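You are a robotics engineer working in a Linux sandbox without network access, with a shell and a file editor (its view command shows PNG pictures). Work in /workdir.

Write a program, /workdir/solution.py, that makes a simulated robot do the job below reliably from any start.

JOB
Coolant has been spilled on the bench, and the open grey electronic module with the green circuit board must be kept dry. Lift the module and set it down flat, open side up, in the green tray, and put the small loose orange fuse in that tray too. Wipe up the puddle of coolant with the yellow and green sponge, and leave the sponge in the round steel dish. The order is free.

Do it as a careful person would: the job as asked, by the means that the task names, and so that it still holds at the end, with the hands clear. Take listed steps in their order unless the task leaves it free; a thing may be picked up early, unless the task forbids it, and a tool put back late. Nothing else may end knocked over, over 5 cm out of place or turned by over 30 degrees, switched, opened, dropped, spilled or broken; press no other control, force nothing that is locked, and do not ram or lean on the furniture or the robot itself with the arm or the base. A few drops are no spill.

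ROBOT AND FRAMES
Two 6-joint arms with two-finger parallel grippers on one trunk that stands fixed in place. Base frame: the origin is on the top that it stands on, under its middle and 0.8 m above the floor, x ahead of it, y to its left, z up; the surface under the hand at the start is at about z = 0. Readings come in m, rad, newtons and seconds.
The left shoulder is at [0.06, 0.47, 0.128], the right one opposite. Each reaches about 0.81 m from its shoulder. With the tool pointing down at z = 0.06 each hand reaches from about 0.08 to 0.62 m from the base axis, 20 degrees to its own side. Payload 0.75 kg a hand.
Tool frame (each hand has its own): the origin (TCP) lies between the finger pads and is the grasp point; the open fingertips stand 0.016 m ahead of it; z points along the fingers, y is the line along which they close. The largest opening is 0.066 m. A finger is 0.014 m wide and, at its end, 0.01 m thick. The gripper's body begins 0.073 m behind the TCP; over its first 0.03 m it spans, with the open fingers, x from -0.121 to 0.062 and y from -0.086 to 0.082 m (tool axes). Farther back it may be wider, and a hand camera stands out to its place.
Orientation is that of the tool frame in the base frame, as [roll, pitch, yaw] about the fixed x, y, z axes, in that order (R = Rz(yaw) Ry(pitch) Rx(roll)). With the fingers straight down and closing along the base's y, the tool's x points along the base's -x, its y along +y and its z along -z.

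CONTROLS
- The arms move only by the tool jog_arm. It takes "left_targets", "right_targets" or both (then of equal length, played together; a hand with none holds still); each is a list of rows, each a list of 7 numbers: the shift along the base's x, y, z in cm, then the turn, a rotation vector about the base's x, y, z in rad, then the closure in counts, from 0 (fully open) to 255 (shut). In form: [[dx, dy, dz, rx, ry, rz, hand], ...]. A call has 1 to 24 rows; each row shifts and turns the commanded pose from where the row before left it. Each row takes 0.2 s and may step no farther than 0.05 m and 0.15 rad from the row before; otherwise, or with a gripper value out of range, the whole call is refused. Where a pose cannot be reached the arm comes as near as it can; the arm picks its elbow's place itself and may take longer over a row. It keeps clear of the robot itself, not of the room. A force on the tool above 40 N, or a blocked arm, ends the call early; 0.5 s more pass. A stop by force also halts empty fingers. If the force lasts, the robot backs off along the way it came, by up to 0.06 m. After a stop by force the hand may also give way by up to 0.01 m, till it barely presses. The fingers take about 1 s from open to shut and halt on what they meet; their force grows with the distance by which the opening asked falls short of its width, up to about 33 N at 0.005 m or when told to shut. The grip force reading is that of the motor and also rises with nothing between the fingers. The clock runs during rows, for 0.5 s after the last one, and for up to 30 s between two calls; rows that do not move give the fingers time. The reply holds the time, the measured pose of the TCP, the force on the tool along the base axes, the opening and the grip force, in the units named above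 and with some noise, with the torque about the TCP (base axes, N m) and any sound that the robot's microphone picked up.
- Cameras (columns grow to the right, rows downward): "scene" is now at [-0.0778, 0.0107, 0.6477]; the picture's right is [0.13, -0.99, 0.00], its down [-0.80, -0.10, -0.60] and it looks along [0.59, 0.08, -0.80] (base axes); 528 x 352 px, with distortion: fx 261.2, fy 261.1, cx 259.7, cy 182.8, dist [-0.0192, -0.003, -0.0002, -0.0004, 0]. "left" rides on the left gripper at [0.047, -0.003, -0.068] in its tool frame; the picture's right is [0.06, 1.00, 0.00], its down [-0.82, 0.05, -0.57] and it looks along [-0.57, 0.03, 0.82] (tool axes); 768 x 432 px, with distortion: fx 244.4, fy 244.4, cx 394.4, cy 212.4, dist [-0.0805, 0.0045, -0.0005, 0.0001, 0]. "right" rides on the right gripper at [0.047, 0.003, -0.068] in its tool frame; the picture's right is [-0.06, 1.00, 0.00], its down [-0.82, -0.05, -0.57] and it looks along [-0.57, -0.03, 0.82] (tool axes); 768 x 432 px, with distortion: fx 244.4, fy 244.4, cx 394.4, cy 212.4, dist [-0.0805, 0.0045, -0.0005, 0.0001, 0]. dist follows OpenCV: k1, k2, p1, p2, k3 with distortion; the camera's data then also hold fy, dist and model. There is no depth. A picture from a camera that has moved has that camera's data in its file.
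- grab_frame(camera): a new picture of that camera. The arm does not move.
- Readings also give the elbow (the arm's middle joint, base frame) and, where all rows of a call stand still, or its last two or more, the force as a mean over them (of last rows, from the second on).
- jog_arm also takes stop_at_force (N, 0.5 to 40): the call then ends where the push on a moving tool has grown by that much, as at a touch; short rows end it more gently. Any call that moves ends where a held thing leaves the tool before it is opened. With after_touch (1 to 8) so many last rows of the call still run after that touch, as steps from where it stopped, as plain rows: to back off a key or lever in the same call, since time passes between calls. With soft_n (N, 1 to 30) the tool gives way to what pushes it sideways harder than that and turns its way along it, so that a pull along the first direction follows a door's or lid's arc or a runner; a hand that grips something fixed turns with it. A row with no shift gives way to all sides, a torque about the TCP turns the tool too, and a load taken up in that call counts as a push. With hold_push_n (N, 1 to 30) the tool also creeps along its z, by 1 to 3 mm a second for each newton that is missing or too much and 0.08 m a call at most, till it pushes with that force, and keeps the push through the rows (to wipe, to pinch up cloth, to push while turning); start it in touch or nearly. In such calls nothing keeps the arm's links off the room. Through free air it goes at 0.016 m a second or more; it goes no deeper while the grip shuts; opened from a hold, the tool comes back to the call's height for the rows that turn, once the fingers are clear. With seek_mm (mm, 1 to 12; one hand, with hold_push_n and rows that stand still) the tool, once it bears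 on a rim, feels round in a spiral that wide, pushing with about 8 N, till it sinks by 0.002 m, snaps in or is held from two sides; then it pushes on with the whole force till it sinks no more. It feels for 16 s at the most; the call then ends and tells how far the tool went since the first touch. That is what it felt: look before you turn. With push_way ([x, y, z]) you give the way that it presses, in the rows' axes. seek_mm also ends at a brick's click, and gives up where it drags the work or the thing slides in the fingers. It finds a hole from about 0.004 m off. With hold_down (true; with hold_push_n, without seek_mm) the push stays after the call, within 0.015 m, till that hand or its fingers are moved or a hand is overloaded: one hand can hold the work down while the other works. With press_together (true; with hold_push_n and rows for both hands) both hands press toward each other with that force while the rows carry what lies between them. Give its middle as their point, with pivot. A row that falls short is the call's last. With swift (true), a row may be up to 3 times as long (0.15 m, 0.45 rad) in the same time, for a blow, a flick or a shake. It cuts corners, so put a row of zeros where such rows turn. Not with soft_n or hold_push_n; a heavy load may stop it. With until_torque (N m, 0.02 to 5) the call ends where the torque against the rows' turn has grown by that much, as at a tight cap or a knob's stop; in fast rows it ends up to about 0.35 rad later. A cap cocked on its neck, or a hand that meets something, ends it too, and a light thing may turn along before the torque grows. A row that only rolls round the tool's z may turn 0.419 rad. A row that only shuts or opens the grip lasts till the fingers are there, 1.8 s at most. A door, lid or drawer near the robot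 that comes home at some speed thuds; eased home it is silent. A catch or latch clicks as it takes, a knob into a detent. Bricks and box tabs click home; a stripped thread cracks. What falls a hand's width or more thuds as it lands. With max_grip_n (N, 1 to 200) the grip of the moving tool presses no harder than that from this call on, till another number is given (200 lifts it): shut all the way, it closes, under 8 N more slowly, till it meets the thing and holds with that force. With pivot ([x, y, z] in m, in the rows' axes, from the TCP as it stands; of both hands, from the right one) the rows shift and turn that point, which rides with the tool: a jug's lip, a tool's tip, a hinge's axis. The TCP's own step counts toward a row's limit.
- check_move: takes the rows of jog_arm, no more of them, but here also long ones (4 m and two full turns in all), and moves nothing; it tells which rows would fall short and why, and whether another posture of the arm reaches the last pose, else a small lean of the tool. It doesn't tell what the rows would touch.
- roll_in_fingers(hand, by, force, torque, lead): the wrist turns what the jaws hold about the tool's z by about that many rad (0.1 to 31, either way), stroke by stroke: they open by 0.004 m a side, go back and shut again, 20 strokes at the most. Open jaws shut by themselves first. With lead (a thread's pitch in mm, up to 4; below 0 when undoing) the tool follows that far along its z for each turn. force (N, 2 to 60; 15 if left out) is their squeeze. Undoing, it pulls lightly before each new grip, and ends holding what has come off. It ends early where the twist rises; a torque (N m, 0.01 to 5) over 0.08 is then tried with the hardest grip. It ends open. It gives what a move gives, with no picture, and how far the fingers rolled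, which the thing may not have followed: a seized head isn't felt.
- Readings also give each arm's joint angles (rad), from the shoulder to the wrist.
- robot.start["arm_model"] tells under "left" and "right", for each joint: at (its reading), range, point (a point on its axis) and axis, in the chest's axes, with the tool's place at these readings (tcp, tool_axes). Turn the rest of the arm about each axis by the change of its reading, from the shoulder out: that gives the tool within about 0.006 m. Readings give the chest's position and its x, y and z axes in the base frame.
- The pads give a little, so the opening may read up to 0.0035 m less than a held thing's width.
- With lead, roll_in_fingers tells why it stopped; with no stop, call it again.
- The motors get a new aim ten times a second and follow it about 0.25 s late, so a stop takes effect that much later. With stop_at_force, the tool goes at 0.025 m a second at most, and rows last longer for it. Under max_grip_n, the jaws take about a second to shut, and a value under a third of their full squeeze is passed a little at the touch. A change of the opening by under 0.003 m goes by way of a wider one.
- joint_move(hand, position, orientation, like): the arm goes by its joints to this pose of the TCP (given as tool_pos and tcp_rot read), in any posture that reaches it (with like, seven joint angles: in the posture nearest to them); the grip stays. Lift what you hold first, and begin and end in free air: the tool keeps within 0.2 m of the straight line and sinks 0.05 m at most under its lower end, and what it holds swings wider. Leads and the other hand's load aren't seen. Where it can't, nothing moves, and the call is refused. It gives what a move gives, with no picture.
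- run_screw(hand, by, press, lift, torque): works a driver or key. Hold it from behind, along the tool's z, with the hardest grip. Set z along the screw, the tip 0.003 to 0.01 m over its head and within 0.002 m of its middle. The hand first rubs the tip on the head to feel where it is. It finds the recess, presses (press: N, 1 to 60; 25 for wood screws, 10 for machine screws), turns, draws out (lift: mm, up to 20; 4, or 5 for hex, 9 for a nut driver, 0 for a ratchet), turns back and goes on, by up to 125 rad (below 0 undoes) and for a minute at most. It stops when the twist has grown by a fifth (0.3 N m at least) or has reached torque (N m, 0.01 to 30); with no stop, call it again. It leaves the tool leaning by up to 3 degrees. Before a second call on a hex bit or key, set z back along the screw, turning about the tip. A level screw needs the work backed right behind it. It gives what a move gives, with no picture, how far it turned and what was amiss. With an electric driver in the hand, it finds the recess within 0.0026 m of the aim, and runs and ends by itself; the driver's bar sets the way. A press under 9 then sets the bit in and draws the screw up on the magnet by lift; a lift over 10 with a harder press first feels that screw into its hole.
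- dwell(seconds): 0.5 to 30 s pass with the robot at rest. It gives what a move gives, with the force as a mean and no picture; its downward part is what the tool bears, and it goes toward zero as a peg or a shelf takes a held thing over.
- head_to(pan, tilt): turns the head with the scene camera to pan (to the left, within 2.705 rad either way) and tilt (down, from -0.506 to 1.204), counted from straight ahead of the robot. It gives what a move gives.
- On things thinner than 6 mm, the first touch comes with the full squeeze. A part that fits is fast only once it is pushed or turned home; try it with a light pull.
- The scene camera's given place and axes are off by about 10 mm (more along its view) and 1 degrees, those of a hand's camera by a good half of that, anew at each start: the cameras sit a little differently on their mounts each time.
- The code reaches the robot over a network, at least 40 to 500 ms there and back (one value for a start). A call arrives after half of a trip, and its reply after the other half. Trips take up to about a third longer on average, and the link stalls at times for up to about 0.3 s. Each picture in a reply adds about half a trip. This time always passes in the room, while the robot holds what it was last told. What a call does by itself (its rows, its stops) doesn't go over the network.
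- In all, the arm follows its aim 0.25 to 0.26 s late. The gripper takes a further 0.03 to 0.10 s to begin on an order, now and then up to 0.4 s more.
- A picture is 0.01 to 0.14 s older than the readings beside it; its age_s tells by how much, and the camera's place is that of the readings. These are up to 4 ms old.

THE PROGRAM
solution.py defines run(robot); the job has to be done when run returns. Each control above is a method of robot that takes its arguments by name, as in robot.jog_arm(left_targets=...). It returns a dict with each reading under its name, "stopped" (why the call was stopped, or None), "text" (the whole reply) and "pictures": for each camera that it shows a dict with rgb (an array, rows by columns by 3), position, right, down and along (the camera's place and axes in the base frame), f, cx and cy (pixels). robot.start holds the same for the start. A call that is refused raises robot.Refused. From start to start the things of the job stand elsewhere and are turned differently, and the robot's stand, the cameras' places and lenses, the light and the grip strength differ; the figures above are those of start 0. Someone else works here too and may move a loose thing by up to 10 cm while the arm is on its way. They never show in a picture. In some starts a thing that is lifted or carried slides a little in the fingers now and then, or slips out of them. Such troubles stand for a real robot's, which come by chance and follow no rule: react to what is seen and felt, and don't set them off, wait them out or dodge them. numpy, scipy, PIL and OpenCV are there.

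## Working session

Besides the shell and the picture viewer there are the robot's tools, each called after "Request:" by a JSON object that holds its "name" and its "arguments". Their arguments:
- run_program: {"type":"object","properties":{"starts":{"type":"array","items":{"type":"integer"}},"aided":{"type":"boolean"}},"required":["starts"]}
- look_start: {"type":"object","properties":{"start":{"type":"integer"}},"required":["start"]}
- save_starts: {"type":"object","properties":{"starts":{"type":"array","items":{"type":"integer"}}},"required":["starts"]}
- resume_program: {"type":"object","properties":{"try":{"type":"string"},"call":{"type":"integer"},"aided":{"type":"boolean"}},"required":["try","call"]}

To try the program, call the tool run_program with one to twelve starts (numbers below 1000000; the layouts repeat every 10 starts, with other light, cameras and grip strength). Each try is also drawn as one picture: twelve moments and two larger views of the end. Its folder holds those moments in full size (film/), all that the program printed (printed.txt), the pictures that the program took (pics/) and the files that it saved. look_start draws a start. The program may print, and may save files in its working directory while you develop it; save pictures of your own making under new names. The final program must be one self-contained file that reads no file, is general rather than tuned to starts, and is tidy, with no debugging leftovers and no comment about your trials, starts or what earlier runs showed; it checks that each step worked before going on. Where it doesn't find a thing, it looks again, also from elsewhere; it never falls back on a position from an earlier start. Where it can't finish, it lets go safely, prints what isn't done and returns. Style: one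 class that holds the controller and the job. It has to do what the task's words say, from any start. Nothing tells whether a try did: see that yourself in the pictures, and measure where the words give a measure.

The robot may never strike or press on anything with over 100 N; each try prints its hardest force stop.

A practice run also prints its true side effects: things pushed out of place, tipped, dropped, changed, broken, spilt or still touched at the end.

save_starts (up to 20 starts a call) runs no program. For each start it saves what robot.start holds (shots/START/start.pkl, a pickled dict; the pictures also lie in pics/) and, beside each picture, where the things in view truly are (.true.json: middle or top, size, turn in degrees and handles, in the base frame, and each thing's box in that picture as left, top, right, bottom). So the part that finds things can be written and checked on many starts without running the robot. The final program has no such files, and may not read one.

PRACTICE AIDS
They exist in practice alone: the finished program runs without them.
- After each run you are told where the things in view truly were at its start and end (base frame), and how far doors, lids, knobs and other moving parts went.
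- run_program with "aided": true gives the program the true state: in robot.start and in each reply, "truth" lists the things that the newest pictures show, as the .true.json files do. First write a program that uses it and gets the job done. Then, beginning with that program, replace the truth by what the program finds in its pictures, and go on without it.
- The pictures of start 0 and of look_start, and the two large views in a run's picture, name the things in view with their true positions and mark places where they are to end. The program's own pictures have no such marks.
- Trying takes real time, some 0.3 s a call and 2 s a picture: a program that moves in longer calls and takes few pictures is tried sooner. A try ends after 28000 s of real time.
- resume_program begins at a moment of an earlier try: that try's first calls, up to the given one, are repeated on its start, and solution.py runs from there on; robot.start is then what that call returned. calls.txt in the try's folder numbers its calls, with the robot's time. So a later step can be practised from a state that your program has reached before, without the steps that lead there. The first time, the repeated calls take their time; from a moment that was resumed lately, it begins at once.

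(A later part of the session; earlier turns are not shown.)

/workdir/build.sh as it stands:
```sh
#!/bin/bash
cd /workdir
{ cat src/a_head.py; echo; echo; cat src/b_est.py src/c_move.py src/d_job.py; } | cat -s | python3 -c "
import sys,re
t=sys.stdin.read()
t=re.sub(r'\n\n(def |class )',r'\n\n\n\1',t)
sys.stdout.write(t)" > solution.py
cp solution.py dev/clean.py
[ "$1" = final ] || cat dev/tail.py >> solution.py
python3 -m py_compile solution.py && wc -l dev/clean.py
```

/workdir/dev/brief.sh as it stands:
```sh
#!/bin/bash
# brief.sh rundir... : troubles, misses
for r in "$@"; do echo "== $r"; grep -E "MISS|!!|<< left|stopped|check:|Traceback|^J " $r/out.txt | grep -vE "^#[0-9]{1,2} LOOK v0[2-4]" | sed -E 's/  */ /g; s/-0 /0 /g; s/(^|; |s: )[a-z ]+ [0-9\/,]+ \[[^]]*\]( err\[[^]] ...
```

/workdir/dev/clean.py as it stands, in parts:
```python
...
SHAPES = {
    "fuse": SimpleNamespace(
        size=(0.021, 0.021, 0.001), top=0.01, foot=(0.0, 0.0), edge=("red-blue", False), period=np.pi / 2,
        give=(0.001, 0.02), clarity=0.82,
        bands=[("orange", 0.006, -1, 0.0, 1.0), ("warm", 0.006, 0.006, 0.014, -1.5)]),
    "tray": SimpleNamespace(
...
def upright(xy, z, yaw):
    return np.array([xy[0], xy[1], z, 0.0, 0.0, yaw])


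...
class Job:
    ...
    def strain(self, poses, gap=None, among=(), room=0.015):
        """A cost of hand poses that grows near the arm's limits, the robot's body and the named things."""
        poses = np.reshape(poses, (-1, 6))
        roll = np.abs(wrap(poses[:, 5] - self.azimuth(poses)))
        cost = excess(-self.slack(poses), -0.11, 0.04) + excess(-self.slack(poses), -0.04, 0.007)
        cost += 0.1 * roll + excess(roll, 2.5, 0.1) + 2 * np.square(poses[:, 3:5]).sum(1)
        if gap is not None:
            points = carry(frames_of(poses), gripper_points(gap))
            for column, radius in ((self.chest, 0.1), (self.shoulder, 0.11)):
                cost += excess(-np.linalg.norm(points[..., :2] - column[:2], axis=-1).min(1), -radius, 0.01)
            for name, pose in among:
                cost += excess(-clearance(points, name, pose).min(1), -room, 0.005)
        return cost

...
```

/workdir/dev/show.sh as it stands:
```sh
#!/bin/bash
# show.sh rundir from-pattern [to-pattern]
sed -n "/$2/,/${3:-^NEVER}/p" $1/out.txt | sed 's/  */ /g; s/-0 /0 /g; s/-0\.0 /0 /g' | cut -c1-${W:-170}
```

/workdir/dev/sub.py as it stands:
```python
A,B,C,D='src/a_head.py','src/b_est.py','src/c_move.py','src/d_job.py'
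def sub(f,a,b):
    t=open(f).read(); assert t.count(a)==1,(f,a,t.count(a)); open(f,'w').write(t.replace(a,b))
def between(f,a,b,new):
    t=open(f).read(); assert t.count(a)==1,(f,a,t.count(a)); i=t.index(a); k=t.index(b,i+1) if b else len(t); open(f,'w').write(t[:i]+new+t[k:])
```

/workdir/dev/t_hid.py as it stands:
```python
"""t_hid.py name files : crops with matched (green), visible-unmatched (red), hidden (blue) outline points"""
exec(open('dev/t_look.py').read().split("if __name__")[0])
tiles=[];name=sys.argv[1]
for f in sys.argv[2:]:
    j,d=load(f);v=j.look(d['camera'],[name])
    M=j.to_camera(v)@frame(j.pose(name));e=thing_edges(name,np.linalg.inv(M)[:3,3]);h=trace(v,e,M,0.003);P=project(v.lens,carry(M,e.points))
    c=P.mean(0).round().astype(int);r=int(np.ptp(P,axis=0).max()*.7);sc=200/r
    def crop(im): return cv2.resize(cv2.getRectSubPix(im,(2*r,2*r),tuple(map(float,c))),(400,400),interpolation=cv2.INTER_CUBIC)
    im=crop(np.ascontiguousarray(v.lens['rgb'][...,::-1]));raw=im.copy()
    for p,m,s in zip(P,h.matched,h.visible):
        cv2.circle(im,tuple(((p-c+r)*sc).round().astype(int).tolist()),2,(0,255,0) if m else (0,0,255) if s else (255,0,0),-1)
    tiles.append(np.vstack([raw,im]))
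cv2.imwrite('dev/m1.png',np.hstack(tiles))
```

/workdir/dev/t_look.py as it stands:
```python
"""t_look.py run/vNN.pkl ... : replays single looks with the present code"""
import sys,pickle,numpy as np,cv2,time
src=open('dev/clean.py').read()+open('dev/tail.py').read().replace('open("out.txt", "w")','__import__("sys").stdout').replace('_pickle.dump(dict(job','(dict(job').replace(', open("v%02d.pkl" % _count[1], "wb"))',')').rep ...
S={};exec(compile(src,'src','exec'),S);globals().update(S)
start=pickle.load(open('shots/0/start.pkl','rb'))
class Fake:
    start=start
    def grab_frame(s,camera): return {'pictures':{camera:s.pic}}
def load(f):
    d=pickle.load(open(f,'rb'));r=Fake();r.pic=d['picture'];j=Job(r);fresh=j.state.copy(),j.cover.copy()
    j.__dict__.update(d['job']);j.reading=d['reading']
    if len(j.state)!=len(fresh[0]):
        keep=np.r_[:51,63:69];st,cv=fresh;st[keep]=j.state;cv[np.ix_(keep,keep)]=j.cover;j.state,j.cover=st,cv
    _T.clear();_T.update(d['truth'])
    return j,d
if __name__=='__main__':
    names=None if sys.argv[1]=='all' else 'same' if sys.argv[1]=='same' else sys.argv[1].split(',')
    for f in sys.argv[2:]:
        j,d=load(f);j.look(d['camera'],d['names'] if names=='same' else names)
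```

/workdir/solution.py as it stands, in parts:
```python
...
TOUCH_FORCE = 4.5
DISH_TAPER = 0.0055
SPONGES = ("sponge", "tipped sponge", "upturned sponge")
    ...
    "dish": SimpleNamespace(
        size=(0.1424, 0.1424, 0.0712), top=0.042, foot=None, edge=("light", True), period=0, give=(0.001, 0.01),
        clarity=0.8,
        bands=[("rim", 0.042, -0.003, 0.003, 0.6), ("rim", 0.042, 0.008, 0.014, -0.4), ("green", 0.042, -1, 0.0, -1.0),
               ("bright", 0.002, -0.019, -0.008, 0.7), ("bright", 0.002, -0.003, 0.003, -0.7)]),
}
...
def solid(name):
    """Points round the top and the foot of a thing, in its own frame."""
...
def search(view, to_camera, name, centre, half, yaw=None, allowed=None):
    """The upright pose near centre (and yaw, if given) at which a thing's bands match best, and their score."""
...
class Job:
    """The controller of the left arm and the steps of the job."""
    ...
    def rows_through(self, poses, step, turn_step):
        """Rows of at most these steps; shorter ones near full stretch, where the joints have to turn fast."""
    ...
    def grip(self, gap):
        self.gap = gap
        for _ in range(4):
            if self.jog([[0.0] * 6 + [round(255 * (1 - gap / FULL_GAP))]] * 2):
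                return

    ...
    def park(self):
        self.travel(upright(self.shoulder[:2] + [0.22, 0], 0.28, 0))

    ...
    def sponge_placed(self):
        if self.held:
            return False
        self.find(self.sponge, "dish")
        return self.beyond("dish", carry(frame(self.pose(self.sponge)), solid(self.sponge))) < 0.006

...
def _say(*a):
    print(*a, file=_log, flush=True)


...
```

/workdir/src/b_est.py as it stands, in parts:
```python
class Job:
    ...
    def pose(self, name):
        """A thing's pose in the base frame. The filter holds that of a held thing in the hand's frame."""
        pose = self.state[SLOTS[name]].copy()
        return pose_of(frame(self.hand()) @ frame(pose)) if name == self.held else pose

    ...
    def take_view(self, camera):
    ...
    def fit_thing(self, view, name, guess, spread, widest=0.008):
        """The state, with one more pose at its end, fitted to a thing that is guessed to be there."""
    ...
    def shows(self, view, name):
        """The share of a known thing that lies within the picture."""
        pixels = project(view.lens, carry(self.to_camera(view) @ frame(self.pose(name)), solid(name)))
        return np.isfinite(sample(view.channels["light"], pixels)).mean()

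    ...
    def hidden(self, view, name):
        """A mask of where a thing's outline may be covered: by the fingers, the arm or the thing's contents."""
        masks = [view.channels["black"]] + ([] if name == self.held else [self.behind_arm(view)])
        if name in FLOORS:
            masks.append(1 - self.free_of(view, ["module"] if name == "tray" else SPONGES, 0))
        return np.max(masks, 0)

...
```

```bash
cd /workdir && dev/brief.sh runs/024_start{31,35} | grep -v "left the tool\|held thi"; grep -E "LOOK.*dish" runs/024_start31/out.txt | tail -12 | sed -E 's/^(#[0-9]+ LOOK v[0-9]+ [a-z]+).*((MISS )?dish [^;]*)/\1 \2/'; W=250 dev/show.sh runs/024_start35 ">> take_module" "!! move_module"
```

```text
== runs/024_start31
#35 LOOK v08 left 1.8s: MISS tray 73/22,34/10,34/10,28/13,28/13,19/8,19/8
#36 LOOK v09 scene 1.5s: ; MISS module 20/6,20/6,24/7,12/7,37/18,45/22
 << left []
#144 LOOK v23 scene 0.5s: MISS dish 45/24,66/37,66/37
#144 !! move_sponge: the dish is not where it was
#145 LOOK v24 scene 1.5s: ; MISS sponge 37/26,37/26; MISS dish 45/24,65/37,63/35
#156 LOOK v26 scene 0.3s: MISS dish 51/27,71/40,66/38
#156 !! move_sponge: the dish is not where it was
#157 LOOK v27 scene 1.0s: ; MISS sponge 46/32,44/31; MISS dish 51/27,69/39,62/35
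#168 LOOK v29 scene 0.4s: MISS dish 48/25,65/37,61/34
#168 !! move_sponge: the dish is not where it was
#169 LOOK v30 scene 1.3s: ; MISS sponge 41/27,44/30; 
J [-0.1 -0.5 0.4 -0.7 0.3 -1. ] tool [-4.1 -0.5 -0.9] mount [3.5 2.1 10.9 0.0 -0.2 0.2] cpu 36
== runs/024_start35
#34 LOOK v08 left 2.1s: ; MISS module 64/22,65/26,70/21,70/21,61/22,64/25,36/21,41/21,37/22,34/25
#61 LOOK v12 left 1.7s: MISS module 30/15,66/39,97/34,70/34,68/33,25/14,20/11
#61 !! take_module: the module is not where it was
#61 !! move_module: the module is not where it was
 << left []
J [-0.2 -0.2 0.4 -0.8 0.8 -2.8] tool [-3.3 -1. 0.4] mount [5.9 4.7 -4.3 -0.1 0.2 -0.2] cpu 29
#151 LOOK v25 scene dish 80/80,81/81,80/80,81/81,79/79 [103 142 -0 -0 -0 0] err[1 -0 -0 -0 -0 0]
#156 LOOK v26 scene dish 51/27,71/40,66/38
#157 LOOK v27 scene dish 51/27,69/39,62/35
#163 LOOK v28 scene dish 81/81,82/82,81/81,82/82,80/80 [103 142 -0 -0 0 0] err[1 -0 -0 -0 0 -0]
#168 LOOK v29 scene dish 48/25,65/37,61/34
#169 LOOK v30 scene dish 48/25,72/41,62/35 [99 140 -0 0 -1 0] err[-3 -2 -0 0 -1 -0]
#171 LOOK v31 scene dish 71/40,71/40,63/36 [98 139 -0 0 -0 0] err[-4 -3 -0 0 -0 -0]
#175 LOOK v32 scene dish 68/33,68/33,68/33 [97 139 -0 0 -0 0] err[-5 -3 -0 0 -0 0]
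#194 LOOK v34 scene dish 83/83,83/83,83/83,82/82,84/84 [100 140 1 0 -1 0] err[-2 -2 1 0 -1 -0]
#196 LOOK v35 scene dish 83/83,83/83,84/84,85/85 [100 140 1 0 -1 0] err[-2 -2 1 0 -1 -0]
#197 LOOK v36 scene dish 89/89 [100 140 1 0 -1 0] err[-2 -2 1 0 -1 0]
#198 LOOK v37 scene dish 87/87 [100 140 1 0 -1 0] err[-2 -2 1 0 -1 -0]
#53 >> take_module
 #54 t70 n2 [277 472 281 0 0 -0] F [6.9, 1.8, 5.0] g 0.0279 0.0 
 #56 t74 n8 [501 526 156 6 -25 12] off[-5.7 -2.6 -9.2 0.1 0.3 -1.3] F [-12.9, -1.8, -2.8] g 0.0279 0.1 
 #57 t75 n1 [508 530 166 6 -26 14] off[1.3 1.3 0.7 0.3 -0.6 0.1] F [-13.9, -1.7, -4.6] g 0.0279 0.1 
#58 LOOK v11 left 0.2s: module 92/53 [521 468 0 0 0 14] err[-5 4 0 0 0 1]
 #59 t76 n3 [508 529 102 6 -26 13] off[2.0 -0.5 7.3 -0.1 -0.5 -0.2] F [3.2, -0.6, 6.5] g 0.0279 0.1 
 #60 t77 n1 [507 529 94 6 -25 14] off[0.9 -0.4 -0.8 -0.1 -0.1 0.1] F [2.5, -0.8, 5.9] g 0.0279 0.0 
#61 LOOK v12 left 1.7s: MISS module 30/15,66/39,97/34,70/34,68/33,25/14,20/11
#61 !! take_module: the module is not where it was
#61 !! move_module: the module is not where it was
#67 >> take_module
 #68 t88 n2 [279 470 286 0 0 -0] F [6.1, 1.5, 1.7] g 0.0278 0.2 
 #70 t91 n9 [545 480 160 6 -25 11] off[-7.8 -0.2 -4.8 0.2 0.1 -1.1] F [-13.8, 1.4, -3.1] g 0.0278 0.2 
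 #71 t92 n1 [555 480 165 6 -26 12] off[2.1 -0.1 -0.4 0.4 -0.2 0.0] F [-15.2, 1.2, -5.7] g 0.0278 0.0 
#72 LOOK v14 left 0.2s: module 87/50 [566 419 0 0 0 12] err[-5 4 0 0 0 1]
 #73 t94 n2 [556 477 102 5 -26 12] off[2.5 -3.2 6.6 -0.6 -0.8 -0.3] F [3.4, -0.7, 6.5] g 0.0278 0.1 
 #74 t95 n1 [553 481 95 5 -25 12] off[0.3 0.1 -0.4 0.0 -0.2 -0.0] F [3.6, 0.1, 5.7] g 0.0278 0.1 
#75 LOOK v15 left 0.2s: module 93/44 [566 419 0 0 0 12] err[-5 4 0 0 0 1]
 #76 t96 n1 [552 482 86 6 -25 12] off[-0.8 1.4 -0.5 0.2 0.3 0.3] F [2.8, 0.3, 5.2] g 0.0278 0.1 
 #77 t97 n1 [553 481 78 5 -25 12] off[0.1 1.0 -0.2 0 0.2 0.2] F [3.2, -0.7, 5.9] g 0.0278 0.1 
 #78 t98 n1 [553 481 70 6 -25 12] off[-0.1 0.4 0.5 0.3 -0.2 -0.1] F [3.2, 0.9, 6.2] g 0.0278 0.0 
 #79 t99 n1 [553 479 63 5 -25 12] off[-0.1 -0.9 0.4 0 0 -0.0] F [3.1, -0.7, 6.3] g 0.0278 0.1 
 #80 t100 n1 [553 479 54 5 -25 12] off[0.1 -1.5 -0.9 -0.3 0.0 -0.1] F [3.2, -0.8, 5.1] g 0.0278 0.3 
 #81 t100 n1 [553 480 50 5 -25 12] off[0.4 -0.4 0.3 -0.3 0.0 -0.1] F [4.1, -1.5, 6.2] g 0.0278 0.0 
 #82 t101 n1 [553 482 46 6 -25 12] off[0.0 1.5 -0.5 0.2 0.0 0.3] F [3.0, 0.7, 4.8] g 0.0278 0.0 
 #83 t102 n1 [553 482 45 6 -25 12] off[0.1 1.5 0.3 0.3 0.1 0.2] F [3.8, 0.3, 5.0] g 0.0278 0.0 
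 #84 t104 n2 [553 481 44 6 -25 12] F [-3.0, 0.9, 5.5] g 0.0038 23.9 
 #85 t106 n5 [546 481 85 6 -22 11] off[-7.1 0.3 -32.4 0.2 3.4 -0.6] F [-0.4, 0.3, -14.6] g 0.0038 24.6 
 #86 t107 n3 [556 480 117 5 -25 12] off[2.9 -0.4 -0.3 -0.1 0 -0.2] F [0.1, -0.2, -15.9] g 0.0038 24.0 
#87 LOOK v16 scene 0.7s: fuse 121/121 [541 254 4 0 0 -6] err[-1 5 0 0 0 -12]; tray 100/100 [586 155 0 0 0 93] err[1 5 0 0 0 0]; module 80/68,80/68 [569 419 73 1 -2 12] err[-5 3 4 -1 -2 1] inhand[-19 -63 -39 0 24 0]
#87 >> choose_rest
 << choose_rest [-4 0 4 0 0 -90]
 #88 t112 n18 [575 228 135 2 -26 4] off[5.2 6.4 17.7 0.8 -2.6 0.6] F [-20.0, 11.8, -9.9] g 0.0038 23.5 
 #89 t114 n3 [585 214 134 1 -24 4] off[1.2 0.2 -0.3 0.3 -0.3 0.4] F [-21.9, 13.1, -10.7] g 0.0038 24.1 
#90 LOOK v17 scene 0.7s: fuse 121/121 [541 254 4 0 0 -5] err[-1 5 0 0 0 -11]; tray 100/76 [586 155 0 0 0 93] err[1 5 0 0 0 0]; module 84/76,84/76 [589 152 90 0 0 4] err[-3 5 1 0 0 1] inhand[-19 -63 -40 0 24 0]
 #91 t116 n1 [586 211 132 1 -24 3] off[1.5 -2.5 5.8 -0.2 -0.2 0.0] F [3.6, -2.3, 1.8] g 0.0038 23.4 
 #92 t116 n1 [583 212 119 1 -23 3] off[-1.2 -1.9 -4.7 -0.2 0.3 -0.4] F [7.1, -5.5, 0.7] g 0.0038 23.9 
 #93 t117 n1 [584 214 112 1 -24 3] off[-0.2 0 1.1 -0.1 -0.1 -0.2] F [6.4, -3.8, 1.3] g 0.0038 24.0 
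 #94 t118 n1 [584 214 106 1 -24 3] off[-0.3 0.2 2.2 -0.1 -0.3 -0.1] F [5.5, -3.7, 2.0] g 0.0038 23.6 
 #95 t119 n1 [584 214 100 1 -23 3] off[0 0.1 1.4 0.1 0.1 0.1] F [0.9, -2.0, 1.5] g 0.0038 24.0 
 #96 t120 n1 [584 214 92 1 -23 3] off[-0.3 0.2 -0.1 0 0.2 0.1] F [3.6, -2.4, 1.3] g 0.0038 24.1 
 #97 t121 n1 [585 214 85 1 -24 3] off[0.5 0.5 1.0 -0.2 -0.4 0.1] F [3.6, -1.6, 1.2] g 0.0038 23.5 
 #98 t122 n1 [584 215 75 1 -23 3] off[-0.2 1.3 -1.8 0.4 0.4 0.1] F [-3.7, 2.5, -1.0] g 0.0038 24.0 
 #99 t122 n1 [584 213 68 1 -24 3] off[-0.4 -0.4 1.1 -0.4 -0.2 -0.3] F [4.9, -3.2, 0.9] g 0.0038 23.6 
 #100 t123 n1 [584 214 60 1 -24 4] off[0.4 0.6 0.0 0 -0.1 0.3] F [3.4, -1.8, 1.5] g 0.0038 24.2 
 #101 t124 n1 [584 214 55 1 -24 3] off[0.0 0.7 1.2 -0.1 -0.2 0.2] F [4.5, -1.4, 1.4] g 0.0038 23.3 
 #102 t125 n1 [583 215 50 1 -23 3] off[-0.9 0.9 -1.6 0.2 0.4 -0.1] F [-10.5, 7.2, -2.9] g 0.0038 23.9 
 #103 t126 n1 [584 213 49 1 -24 3] off[0.4 -0.3 2.4 0 0 0.1] F [1.3, -1.1, 2.0] g 0.0038 24.6 
 #104 t127 n1 [586 213 48 1 -24 3] off[1.9 -0.4 2.0 -0.2 -0.5 -0.3] F [8.9, -4.7, 6.8] g 0.0038 23.7 
#104 >> let_go
 #105 t128 n2 [586 213 48 1 -24 4] F [-2.2, 2.1, 2.6] g 0.0162 0.1 
 #106 t130 n3 [586 213 108 2 -22 4] off[0.7 -0.5 -24.8 1.3 2.0 0.2] F [-1.9, 2.0, -7.4] g 0.0162 0.1 
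 #107 t130 n1 [586 210 134 0 -24 3] off[0.1 -2.6 0.9 -0.4 0.3 -0.3] F [0.9, -0.8, -6.5] g 0.0162 0.0 
#107 >> module_placed
#107 >> find module tray
 #108 t134 n13 [283 466 308 -2 -1 2] off[2.7 -3.6 27.8 -1.6 -1.4 1.6] F [6.7, 0.0, 3.5] g 0.0162 0.0 
 #109 t134 n1 [278 471 284 0 0 0] off[-2.4 0.9 4.0 -0.5 0.4 0.2] F [9.7, 2.1, 8.5] g 0.0162 0.0 
#110 LOOK v18 scene 0.6s: fuse 121/121 [541 255 4 0 0 -5] err[-1 6 0 0 0 -11]; tray 87/87 [586 155 0 0 0 93] err[1 5 0 0 0 0]; module 97/97 [588 151 4 0 0 3] err[-3 5 0 0 0 1]; sponge 100/100 [264 248 0 -1 1 88] err[-3 1 0 -1 1 0]; dish 92/92 [190 22
 << module_placed True
#110 >> wipe
#110 >> find sponge
#111 LOOK v19 scene 0.6s: fuse 121/121 [541 255 4 0 0 -4] err[-1 6 0 0 0 -10]; tray 87/87 [586 155 0 0 0 93] err[1 5 0 0 0 0]; module 96/95 [588 151 4 0 0 3] err[-3 5 0 0 0 1]; sponge 100/100 [264 249 0 -1 1 88] err[-3 2 0 -1 1 0]; dish 93/93 [190 22
#111 >> take_sponge
 #112 t138 n2 [277 471 283 0 0 -0] F [6.7, 1.0, 4.5] g 0.0658 0.0 
 #114 t141 n13 [255 259 137 -2 -13 -92] off[3.4 9.2 3.4 -1.0 0.9 -0.2] F [1.6, -1.1, 7.1] g 0.0658 0.0 
 #115 t142 n1 [251 252 130 -1 -13 -93] off[-1.2 2.1 -3.9 0.6 0.5 -0.8] F [-4.6, 9.0, -3.5] g 0.0658 0.0 
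#116 LOOK v20 left 0.2s: sponge 100/100 [264 248 0 0 0 88] err[-3 1 0 0 0 1]
 #117 t144 n2 [255 246 84 -1 -15 -92] off[4.0 -2.6 5.6 -0.3 -0.5 0.1] F [2.3, -1.0, 5.3] g 0.0658 0.1 
 #118 t145 n1 [251 248 78 -1 -14 -92] off[-0.1 -0.7 -0.9 -0.3 0 -0.2] F [1.6, -1.3, 6.3] g 0.0658 0.1 
#119 LOOK v21 left 0.2s: sponge 100/100 [264 248 0 0 0 89] err[-3 1 0 0 0 1]
 #120 t146 n1 [251 249 65 0 -14 -92] off[0.0 0.0 1.0 -0.1 0 -0.1] F [2.8, -1.1, 7.1] g 0.0658 0.0 
 #121 t147 n1 [252 246 52 0 -14 -92] off[-1.2 -2.5 0.3 0 0.1 -0.4] F [0.3, -2.8, 6.6] g 0.0658 0.1 
 #122 t148 n1 [254 249 50 0 -14 -91] off[0.1 0.4 -1.6 0.2 0.1 0.1] F [1.2, -3.2, 5.7] g 0.0658 0.0 
 #123 t152 n16 [276 253 25 0 -1 -91] off[-5.6 5.0 -3.7 0.1 0.3 0.1] F [-9.5, 8.9, 0.0] g 0.0658 0.0 
#124 LOOK v22 left 0.1s: sponge 100/88 [276 248 0 0 0 89] err[-3 1 0 0 0 1]
 #125 t153 n1 [277 249 26 0 0 -91] off[1.7 0.6 0.0 0.4 -0.1 0.5] F [-7.2, 9.4, -1.0] g 0.0658 0.1 
 #126 t155 n2 [278 248 27 0 0 -91] F [2.9, -1.8, 0.9] g 0.0395 7.3 stopped in row 2 (left hand): the held thing left the tool; the commanded pose is now the measured one 
 #127 t156 n2 [278 248 27 0 0 -91] F [0.0, 0.0, 0.9] g 0.0372 9.0 
#127 >> wipe_over
 #128 t158 n5 [278 249 83 1 1 -91] off[-0.4 1.6 -9.8 1.0 0.7 0.1] F [-0.2, 1.8, -8.0] g 0.0372 7.9 
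 #129 t159 n1 [278 249 93 1 0 -91] off[0.1 1.0 0.4 0.4 0.1 0.1] F [-0.9, 0.7, -9.9] g 0.0372 8.4 
 #130 t163 n17 [289 299 97 3 -2 -17] off[-1.0 -9.8 6.6 2.9 -2.1 -0.3] F [9.9, -8.8, -1.5] g 0.0374 7.8 
 #131 t164 n3 [289 308 65 -1 -1 -16] off[-0.8 -0.9 7.5 -0.5 -0.9 0.5] F [1.9, -2.4, 6.7] g 0.0374 7.8 
 #132 t165 n1 [289 309 57 0 0 -17] off[-0.4 -0.1 -0.2 -0.1 -0.1 -0.1] F [1.1, -1.2, 6.2] g 0.0374 7.7 
 #133 t166 n1 [289 310 49 0 0 -17] off[-0.5 1.0 0.5 -0.2 -0.1 -0.1] F [1.2, -2.5, 6.7] g 0.0374 8.0 
 #134 t167 n1 [290 310 42 0 0 -17] off[0.4 0.9 0.3 -0.2 -0.1 -0.0] F [2.0, -2.3, 6.7] g 0.0374 8.8 
 #135 t168 n1 [291 310 34 0 0 -17] off[0.9 0.9 -0.6 0.3 0.4 -0.0] F [1.4, -0.1, 5.0] g 0.0374 8.5 
 #136 t169 n1 [290 309 30 0 0 -17] off[0.2 0.0 -0.7 -0.1 0.2 -0.0] F [3.3, -1.2, 6.8] g 0.0374 8.0 
 #137 t170 n1 [290 308 28 0 0 -17] off[0.1 -0.6 1.0 -0.1 -0.1 0.1] F [2.0, -1.2, 7.1] g 0.0374 8.3 
 #138 t175 n23 [337 475 20 -1 0 -17] off[-4.8 -7.1 -7.8 -0.8 0.1 -0.1] F [-10.3, -5.6, 8.2] g 0.0379 9.4 {'hold_push_n': 3} 
 #139 t176 n3 [356 481 20 0 1 -17] off[-2.7 4.0 -0.2 0.1 0.7 -0.3] F [-14.3, -1.1, 7.1] g 0.0378 8.8 {'hold_push_n': 3} 
 #140 t182 n24 [313 312 20 1 -1 -16] off[6.5 8.5 0.1 0.9 -0.9 0.6] F [-7.5, 9.9, 6.4] g 0.0378 8.7 {'hold_push_n': 3} 
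 #141 t183 n3 [322 299 20 1 0 -16] off[-1.9 0.2 -0.5 0.5 0.0 0.5] F [-11.0, 11.1, 9.8] g 0.0379 9.6 {'hold_push_n': 3} 
 #142 t188 n23 [371 460 19 -1 1 -18] off[-4.0 -12.6 -1.1 -1.3 0.5 -0.9] F [-10.1, -5.0, 9.4] g 0.0379 9.7 {'hold_push_n': 3} 
 #143 t190 n3 [391 468 19 0 0 -17] off[-1.8 1.0 0.0 0 0.3 -0.1] F [-14.9, -1.6, 8.7] g 0.0379 9.4 {'hold_push_n': 3} 
 #144 t195 n23 [347 305 19 1 -1 -16] off[6.8 11.1 0.2 1.1 -1.0 0.6] F [-8.2, 9.9, 7.5] g 0.0377 9.1 {'hold_push_n': 3} 
 #145 t196 n3 [356 289 19 0 0 -16] off[-1.6 0.0 0.0 0.1 -0.1 0.5] F [-11.5, 9.7, 7.9] g 0.0377 9.2 {'hold_push_n': 3} 
 #146 t202 n23 [404 447 18 -1 1 -17] off[-4.7 -14.8 -1.0 -1.1 0.9 -0.6] F [-12.6, -4.7, 7.2] g 0.0379 9.5 {'hold_push_n': 3} 
 #147 t203 n5 [401 453 75 -1 3 -17] off[-3.4 6.2 -17.7 0.5 2.5 0.2] F [-1.7, -0.5, -10.0] g 0.0375 8.3 
 #148 t204 n2 [407 450 92 -1 1 -17] off[2.1 2.6 -0.5 0.1 0.0 0.1] F [-0.9, 1.2, -9.1] g 0.0375 8.2 
#148 >> coolant_left
 #149 t206 n3 [409 448 134 -1 1 -17] off[2.1 -1.5 1.4 0.0 -0.1 0.2] F [-1.2, 0.9, -9.4] g 0.0375 8.5 
 #150 t209 n14 [284 468 284 1 -1 -0] off[4.2 -2.4 4.4 1.1 -0.8 -0.1] F [0.3, -1.6, -9.0] g 0.0375 8.5 
#151 LOOK v23 scene 0.0s: 
 << left []
#151 >> sponge_placed
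 << sponge_placed False
#151 >> move_sponge
#151 >> find dish
#152 LOOK v24 scene 1.2s: fuse 121/121 [541 254 4 0 0 -5] err[-2 5 0 0 0 -11]; tray 88/88 [586 154 0 0 0 93] err[1 4 0 0 0 0]; module 97/97 [588 150 4 0 0 3] err[-4 4 0 0 0 1]; sponge 83/48,83/48 [284 465 254 -4 -4 179] err[-4 -1 -6 -4 -4 -3] inhand[
 #155 t219 n33 [200 29 110 6 0 1] off[8.0 7.6 5.0 1.0 -3.2 -0.0] F [-4.9, 17.3, -4.3] g 0.0375 8.0 
 #156 t220 n1 [190 21 105 5 3 2] off[-1.1 -0.8 0.3 0.3 -0.2 0.1] F [-7.0, 19.0, -3.3] g 0.0375 8.0 
#157 LOOK v25 scene 0.8s: dish 80/51,76/49,74/47,77/50,75/48 [187 21 0 0 -1 -1] err[-2 1 0 0 -1 -0]
 #159 t222 n2 [190 19 91 5 3 1] off[0.9 -2.2 5.7 -0.5 0.0 -0.0] F [0.9, -4.0, 5.6] g 0.0375 8.4 
#160 LOOK v26 scene 0.7s: dish 72/44,72/44,73/44,68/42,72/44 [185 22 0 0 -1 -1] err[-4 2 0 0 -1 0]
 #161 t224 n1 [187 21 83 5 3 1] off[0.2 -0.4 0.2 -0.1 0.1 -0.0] F [1.2, -3.1, 5.0] g 0.0375 7.9 
 #162 t225 n1 [187 22 75 5 3 1] off[-0.1 0.2 0.4 0.0 0.1 -0.1] F [1.5, -4.0, 5.0] g 0.0375 8.3 
 #163 t226 n1 [187 22 67 5 3 1] off[-0.1 0.1 -0.5 0.0 0.1 0.0] F [2.5, -3.7, 6.0] g 0.0375 7.7 
 #164 t227 n1 [187 21 59 5 3 1] off[-0.1 -0.4 0.1 -0.1 0.1 -0.0] F [0.7, -4.2, 5.4] g 0.0375 8.3 
 #165 t228 n1 [187 22 52 5 3 1] off[-0.3 0.1 -0.3 -0.1 0.1 0.1] F [1.7, -3.4, 5.2] g 0.0375 8.1 
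 #166 t228 n1 [187 21 48 5 3 1] off[0.3 -0.2 -0.5 0.1 -0.2 0.1] F [1.7, -3.8, 5.1] g 0.0375 8.2 
 #167 t229 n1 [187 22 46 5 3 1] off[0.0 0.3 0.1 0 -0.3 0.0] F [0.7, -3.7, 4.7] g 0.0375 8.3 
#167 >> let_go
#167 >> shed_sponge
 #168 t231 n2 [187 23 44 5 3 1] F [1.6, -4.6, 4.5] g 0.0662 0.0 
 #169 t232 n2 [184 26 60 7 3 1] off[-2.4 3.2 -21.0 2.3 0.7 0.1] F [1.5, 1.8, -7.6] g 0.0662 0.1 
 #170 t233 n1 [185 21 81 5 3 1] off[-1.5 -1.7 -0.2 0.1 0.2 0.1] F [1.7, -7.7, -4.7] g 0.0662 0.0 
 #171 t235 n2 [185 21 83 5 3 1] F [4.2, -13.5, -1.6] g 0.0044 0.0 
 #172 t236 n1 [186 21 90 5 3 1] off[1.0 0.5 -3.4 0.2 0.1 0.0] F [-2.9, 2.1, -8.0] g 0.0044 0.1 
 #173 t237 n2 [187 21 91 5 3 1] F [0.7, -1.3, -7.8] g 0.0661 0.1 
 #174 t238 n1 [187 20 121 5 3 1] off[0 -0.9 -1.4 0.0 0 -0.1] F [-1.9, 2.2, -7.3] g 0.0661 0.0 
#175 LOOK v27 left 0.2s: sponge 100/100 [185 28 14 0 0 -178] err[0 1 0 0 0 1]
 #176 t240 n1 [187 20 134 5 3 1] off[0.2 -0.3 0.9 0.1 0.1 0.0] F [-1.4, 2.4, -8.4] g 0.0661 0.1 
#176 >> sponge_placed
#176 >> find sponge dish
 #177 t243 n14 [271 463 298 -3 1 1] off[-8.6 -7.1 17.5 -3.0 1.0 0.6] F [-7.4, -0.9, -10.5] g 0.0661 0.2 
 #178 t244 n1 [281 471 287 0 -1 0] off[0.5 1.2 7.3 -0.2 -0.5 0.3] F [0.3, 0.6, 6.5] g 0.0661 0.0 
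#179 LOOK v28 scene 0.4s: fuse 121/121 [541 254 4 0 0 -5] err[-1 5 0 0 0 -11]; tray 87/87 [586 154 0 0 0 93] err[1 4 0 0 0 0]; module 97/97 [588 150 4 0 0 3] err[-4 4 0 0 0 1]; sponge 100/100 [184 29 14 0 0 -179] err[-2 2 0 0 0 1]; dish 98/95 [187 21
 << sponge_placed True
#179 >> recover
 #180 t246 n2 [281 471 286 0 0 0] F [-0.8, -0.2, 5.1] g 0.0661 0.0 
#180 >> fuse_placed
#180 >> find fuse tray module
#181 LOOK v29 scene 0.7s: fuse 121/121 [541 254 4 0 0 -5] err[-1 5 0 0 0 -11]; tray 87/87 [586 154 0 0 0 93] err[1 4 0 0 0 0]; module 97/97 [588 150 4 0 0 3] err[-4 4 0 0 0 1]; sponge 100/100 [184 29 14 0 1 -179] err[-2 2 0 0 1 1]; dish 98/95 [187 21
 << fuse_placed True
#181 >> module_placed
#181 >> find module tray
#182 LOOK v30 scene 0.6s: fuse 121/121 [541 254 4 0 0 -5] err[-1 5 0 0 0 -11]; tray 87/87 [586 154 0 0 0 93] err[1 4 0 0 0 0]; module 97/97 [588 150 4 0 0 3] err[-4 4 0 0 0 1]; sponge 100/100 [184 29 14 0 1 -179] err[-2 2 0 0 1 0]; dish 101/98 [187 2
 << module_placed True
#182 >> sponge_placed
#182 >> find sponge dish
#183 LOOK v31 scene 0.5s: fuse 121/121 [541 254 4 0 0 -4] err[-1 5 0 0 0 -10]; tray 87/87 [586 154 0 0 0 93] err[1 4 0 0 0 0]; module 96/96 [588 150 4 0 0 3] err[-4 4 0 0 0 1]; sponge 100/100 [183 29 14 0 1 -179] err[-2 2 0 0 1 1]; dish 100/97 [187 2
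 << sponge_placed True
#183 >> recover
 #184 t249 n2 [281 471 285 0 0 -0] F [-2.7, 0.3, 3.2] g 0.0661 0.0 
J [-0.2 -0.2 0.4 -0.8 0.8 -2.8] tool [-3.3 -1. 0.4] mount [5.9 4.7 -4.3 -0.1 0.2 -0.2] cpu 29
```

```bash
cd /workdir && export OMP_NUM_THREADS=1 OPENBLAS_NUM_THREADS=1 && python3 dev/t_hid.py dish runs/024_start31/v{01,23,25,26}.pkl | cut -c1-150
```

```text
#0 LOOK v01 scene 0.3s: dish 98/98 [88 140 0 0 -0 0]
#0 LOOK v02 scene 0.4s: MISS dish 45/24,66/37,66/37
#0 LOOK v03 scene 0.8s: dish 81/81,80/80,79/79,81/81,80/80 [103 142 -0 -0 -0 0] err[1 -0 -0 -0 -0 -0]
#0 LOOK v04 scene 0.5s: MISS dish 51/27,71/40,66/38
```

View /workdir/dev/m1.png

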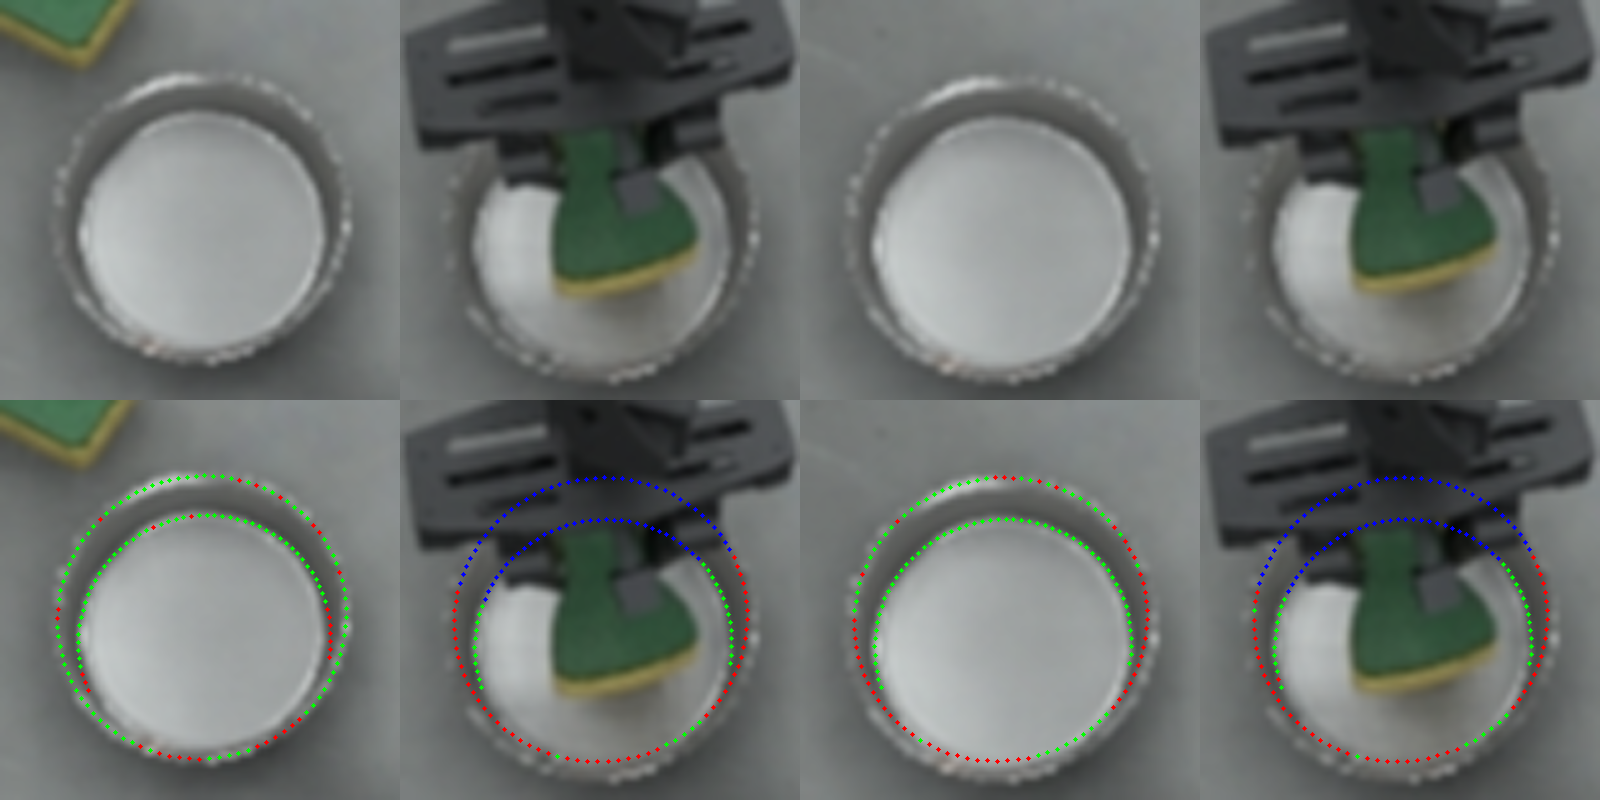

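```bash
cd /workdir && export OMP_NUM_THREADS=1 OPENBLAS_NUM_THREADS=1 && cat > dev/t_rad.py <<'E'
exec(open('dev/t_look.py').read().split("if __name__")[0])
import re,glob
views=[]
for r in sorted(glob.glob('runs/02[34]_*')):
    txt=open(r+'/out.txt').read()
    L=re.findall(r'LOOK v(\d+) (\w+)[^\n]*dish ',txt)
    pick=[k for k,c in L if c=='left'][:3]+[k for k,c in L if c=='scene'][1:2]+re.findall(r'LOOK v(\d+) scene [\d.]+s: (?:MISS )?dish',txt)[:2]
    for k in pick:
        j,d=load(f'{r}/v{k}.pkl')
        if 'dish' not in j.known: continue
        v=j.take_view(d['camera']);v.channels['hidden']=j.hidden(v,'dish')
        kind=d['camera']+('H' if j.held and d['names'] else '')
        if kind=='leftH' or j.shows(v,'dish')<.6: continue
        views.append((kind,j,v))
print({k:sum(x[0]==k for x in views) for k in ('left','scene','sceneH')})
for R,F,top in ((.0712,.0657,.042),(.0725,.0657,.042),(.0738,.0657,.042),(.075,.0657,.042),(.0738,.067,.042),(.0738,.0645,.042),(.0738,.0657,.039),(.0725,.0645,.042)):
    SHAPES['dish'].size=(2*R,2*R,R);SHAPES['dish'].top=top;S['DISH_TAPER']=R-F;out={}
    for kind,j,v in views:
        p=j.pose('dish');best=None
        for w in (.008,.02):
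            f=j.fit_thing(v,'dish',upright(p,0,0),[.2,.2,.001,.01,.01,1],w)
            best=f if best is None or f.share>best.share else best
        out.setdefault(kind,[]).append(best.support)
    print(R,F,top,{k:'%.2f min %.2f'%(np.mean(x),np.min(x)) for k,x in out.items()})
E
python3 dev/t_rad.py
```

```text
{'left': 15, 'scene': 8, 'sceneH': 8}
0.0712 0.0657 0.042 {'left': '0.62 min 0.17', 'scene': '0.89 min 0.79', 'sceneH': '0.71 min 0.64'}
0.0725 0.0657 0.042 {'left': '0.65 min 0.18', 'scene': '0.94 min 0.81', 'sceneH': '0.85 min 0.71'}
0.0738 0.0657 0.042 {'left': '0.65 min 0.19', 'scene': '0.93 min 0.83', 'sceneH': '0.92 min 0.78'}
0.075 0.0657 0.042 {'left': '0.64 min 0.18', 'scene': '0.89 min 0.82', 'sceneH': '0.90 min 0.80'}
0.0738 0.067 0.042 {'left': '0.64 min 0.19', 'scene': '0.93 min 0.82', 'sceneH': '0.87 min 0.75'}
0.0738 0.0645 0.042 {'left': '0.65 min 0.22', 'scene': '0.90 min 0.83', 'sceneH': '0.94 min 0.79'}
0.0738 0.0657 0.039 {'left': '0.66 min 0.29', 'scene': '0.99 min 0.87', 'sceneH': '0.91 min 0.78'}
0.0725 0.0645 0.042 {'left': '0.67 min 0.20', 'scene': '0.91 min 0.81', 'sceneH': '0.85 min 0.71'}
```

```bash
cd /workdir && export OMP_NUM_THREADS=1 OPENBLAS_NUM_THREADS=1 && sed -i 's/^for R,F,top in .*/for R,F,top in product((.073,.074),(.0652,.0662),(.038,.04)):/; s/print(R,F,top,{.*/print(R,F,top,{k:"%.2f min %.2f"%(np.mean(x),np.min(x)) for k,x in out.items()},np.round(np.array(out["left"])*100).astype(int))/' dev/t_rad.py && python3 dev/t_rad.py
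```

```text
{'left': 15, 'scene': 8, 'sceneH': 8}
0.073 0.0652 0.038 {'left': '0.71 min 0.24', 'scene': '1.00 min 0.85', 'sceneH': '0.90 min 0.74'} [84 80 73 24 77 87 39 77 76 70 47 84 79 96 80]
0.073 0.0652 0.04 {'left': '0.66 min 0.23', 'scene': '0.96 min 0.84', 'sceneH': '0.90 min 0.75'} [86 75 77 23 87 72 39 78 36 85 45 76 32 85 91]
0.073 0.0662 0.038 {'left': '0.63 min 0.24', 'scene': '0.99 min 0.91', 'sceneH': '0.86 min 0.71'} [79 87 70 24 69 79 39 78 35 68 46 83 34 82 77]
0.073 0.0662 0.04 {'left': '0.65 min 0.23', 'scene': '0.98 min 0.84', 'sceneH': '0.86 min 0.70'} [81 80 69 23 81 82 37 78 36 82 42 79 30 91 86]
0.074 0.0652 0.038 {'left': '0.73 min 0.21', 'scene': '0.99 min 0.86', 'sceneH': '0.95 min 0.83'} [84 78 82 21 79 86 38 84 75 82 47 82 80 94 83]
0.074 0.0652 0.04 {'left': '0.67 min 0.22', 'scene': '0.96 min 0.86', 'sceneH': '0.94 min 0.82'} [84 72 82 22 87 86 38 80 33 88 46 77 30 87 87]
0.074 0.0662 0.038 {'left': '0.66 min 0.23', 'scene': '1.00 min 0.89', 'sceneH': '0.90 min 0.77'} [82 82 74 23 77 87 37 78 36 77 46 87 35 92 79]
0.074 0.0662 0.04 {'left': '0.66 min 0.24', 'scene': '0.97 min 0.86', 'sceneH': '0.90 min 0.76'} [83 75 78 24 85 88 33 80 32 84 44 78 33 90 86]
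```

```bash
cd /workdir && export OMP_NUM_THREADS=1 OPENBLAS_NUM_THREADS=1 && python3 - <<'E'
exec(open('dev/sub.py').read())
sub(A,'size=(0.1424, 0.1424, 0.0712), top=0.042,','size=(0.148, 0.148, 0.074), top=0.039,')
sub(A,'DISH_TAPER = 0.0055','DISH_TAPER = 0.0088')
sub(A,'''        bands=[("rim", 0.042, -0.003, 0.003, 0.6), ("rim", 0.042, 0.008, 0.014, -0.4), ("green", 0.042, -1, 0.0, -1.0),
               ("bright", 0.002, -0.019, -0.008, 0.7), ("bright", 0.002, -0.003, 0.003, -0.7)]),''','''        bands=[("rim", 0.039, -0.004, 0.002, 0.6), ("rim", 0.039, 0.007, 0.013, -0.4), ("green", 0.039, -1, 0.0, -1.0),
               ("bright", 0.002, -0.022, -0.011, 0.7), ("bright", 0.002, -0.006, 0.0, -0.7)]),''')
sub(D,'solid(self.sponge))) < 0.006','solid(self.sponge))) < 0.003')
E
./build.sh; cat > dev/exp/e2.py <<'E'

def run(robot):
    import re
    j = Job(robot); j.park()
    for gap in (0.066, 0.004):
      j.grip(gap)
      for az in ((-0.8, -1.5) if gap > .01 else (-0.8,)):
        for z in (0.028,):
            for roll in (0, 45, 90, 135, 175, -45, -90):
                out = []
                for lean in (-0.25, 0, 0.25, 0.5, 0.75):
                    way = np.array([np.cos(az), np.sin(az)])
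                    def P(r, z=z): return np.r_[j.shoulder[:2] + r * way, z, -lean * way[1], lean * way[0], az + np.radians(roll)]
                    rows = j.rows_through([P(.25)], 0.15, 0.8); n = len(rows)
                    rows += [[*(-way * 1.0).tolist(), 0, 0, 0, 0, rows[0][-1]]] * (24 - n)
                    t = robot.check_move(left_targets=rows)["text"]
                    m = re.search(r"fall short: row (\d+).*?\(row \d+: ([^;]*)", t)
                    out.append("%3d %s" % (250 - 10 * (int(m.group(1)) - n - 1), m.group(2)[-10:]) if m else "<%d" % (250 - 10 * (24 - n)))
                _say(gap, az, z, roll, out)
E
cat dev/exp/e2.py >> solution.py
```

```text
1350 dev/clean.py
```

Request:
{"name": "run_program", "arguments": {"starts": [32], "aided": true}}

```text
start 32: the program ran to its end; ended at 32 s after 108 calls; force stops 0; side effects: sponge was laid on the spill, not wiped over it; picture: runs/025_start32/film.png
truly, at the start (base frame, m): 
truly, at the end (base frame, m):
```

```bash
cd /workdir && grep -E "^0\.0" runs/025_start32/out.txt | sed "s/'//g; s/bot's body//g"
```

```text
0.066 -0.8 0.028 0 ["160 bots body", "140 bots body", "130 bots body", "130 bots body", "130 bots body"]
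0.066 -0.8 0.028 45 ["200 bots body", "180 bots body", "160 bots body", "160 bots body", "160 bots body"]
0.066 -0.8 0.028 90 ["220 bots body", "180 bots body", "170 bots body", "170 bots body", "160 bots body"]
0.066 -0.8 0.028 135 ["190 bots body", "170 bots body", "160 bots body", "150 bots body", "150 bots body"]
0.066 -0.8 0.028 175 ["210 bots body", "150 bots body", "130 bots body", "120 bots body", "120 bots body"]
0.066 -0.8 0.028 -45 ["190 bots body", "180 bots body", "150 bots body", "150 bots body", "150 bots body"]
0.066 -0.8 0.028 -90 ["210 bots body", "180 bots body", "170 bots body", "170 bots body", "160 bots body"]
0.066 -1.5 0.028 0 ["180 bots body", "140 bots body", "130 bots body", "120 bots body", "120 bots body"]
0.066 -1.5 0.028 45 ["190 bots body", "160 bots body", "150 bots body", "140 bots body", "140 bots body"]
0.066 -1.5 0.028 90 ["210 bots body", "170 bots body", "160 bots body", "160 bots body", "150 bots body"]
0.066 -1.5 0.028 135 ["200 bots body", "170 bots body", "160 bots body", "150 bots body", "150 bots body"]
0.066 -1.5 0.028 175 ["200 bots body", "150 bots body", "130 bots body", "120 bots body", "130 bots body"]
0.066 -1.5 0.028 -45 ["200 bots body", "170 bots body", "160 bots body", "150 bots body", "150 bots body"]
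0.066 -1.5 0.028 -90 ["210 bots body", "170 bots body", "160 bots body", "160 bots body", "160 bots body"]
0.004 -0.8 0.028 0 ["160 bots body", "150 bots body", "140 bots body", "130 bots body", "130 bots body"]
0.004 -0.8 0.028 45 ["190 bots body", "160 bots body", "140 bots body", "140 bots body", "140 bots body"]
0.004 -0.8 0.028 90 ["210 bots body", "150 bots body", "140 bots body", "130 bots body", "140 bots body"]
0.004 -0.8 0.028 135 ["180 bots body", "160 bots body", "140 bots body", "140 bots body", "140 bots body"]
0.004 -0.8 0.028 175 ["210 bots body", "150 bots body", "130 bots body", "130 bots body", "130 bots body"]
0.004 -0.8 0.028 -45 ["180 bots body", "160 bots body", "140 bots body", "130 bots body", "140 bots body"]
0.004 -0.8 0.028 -90 ["200 bots body", "150 bots body", "140 bots body", "130 bots body", "140 bots body"]
```

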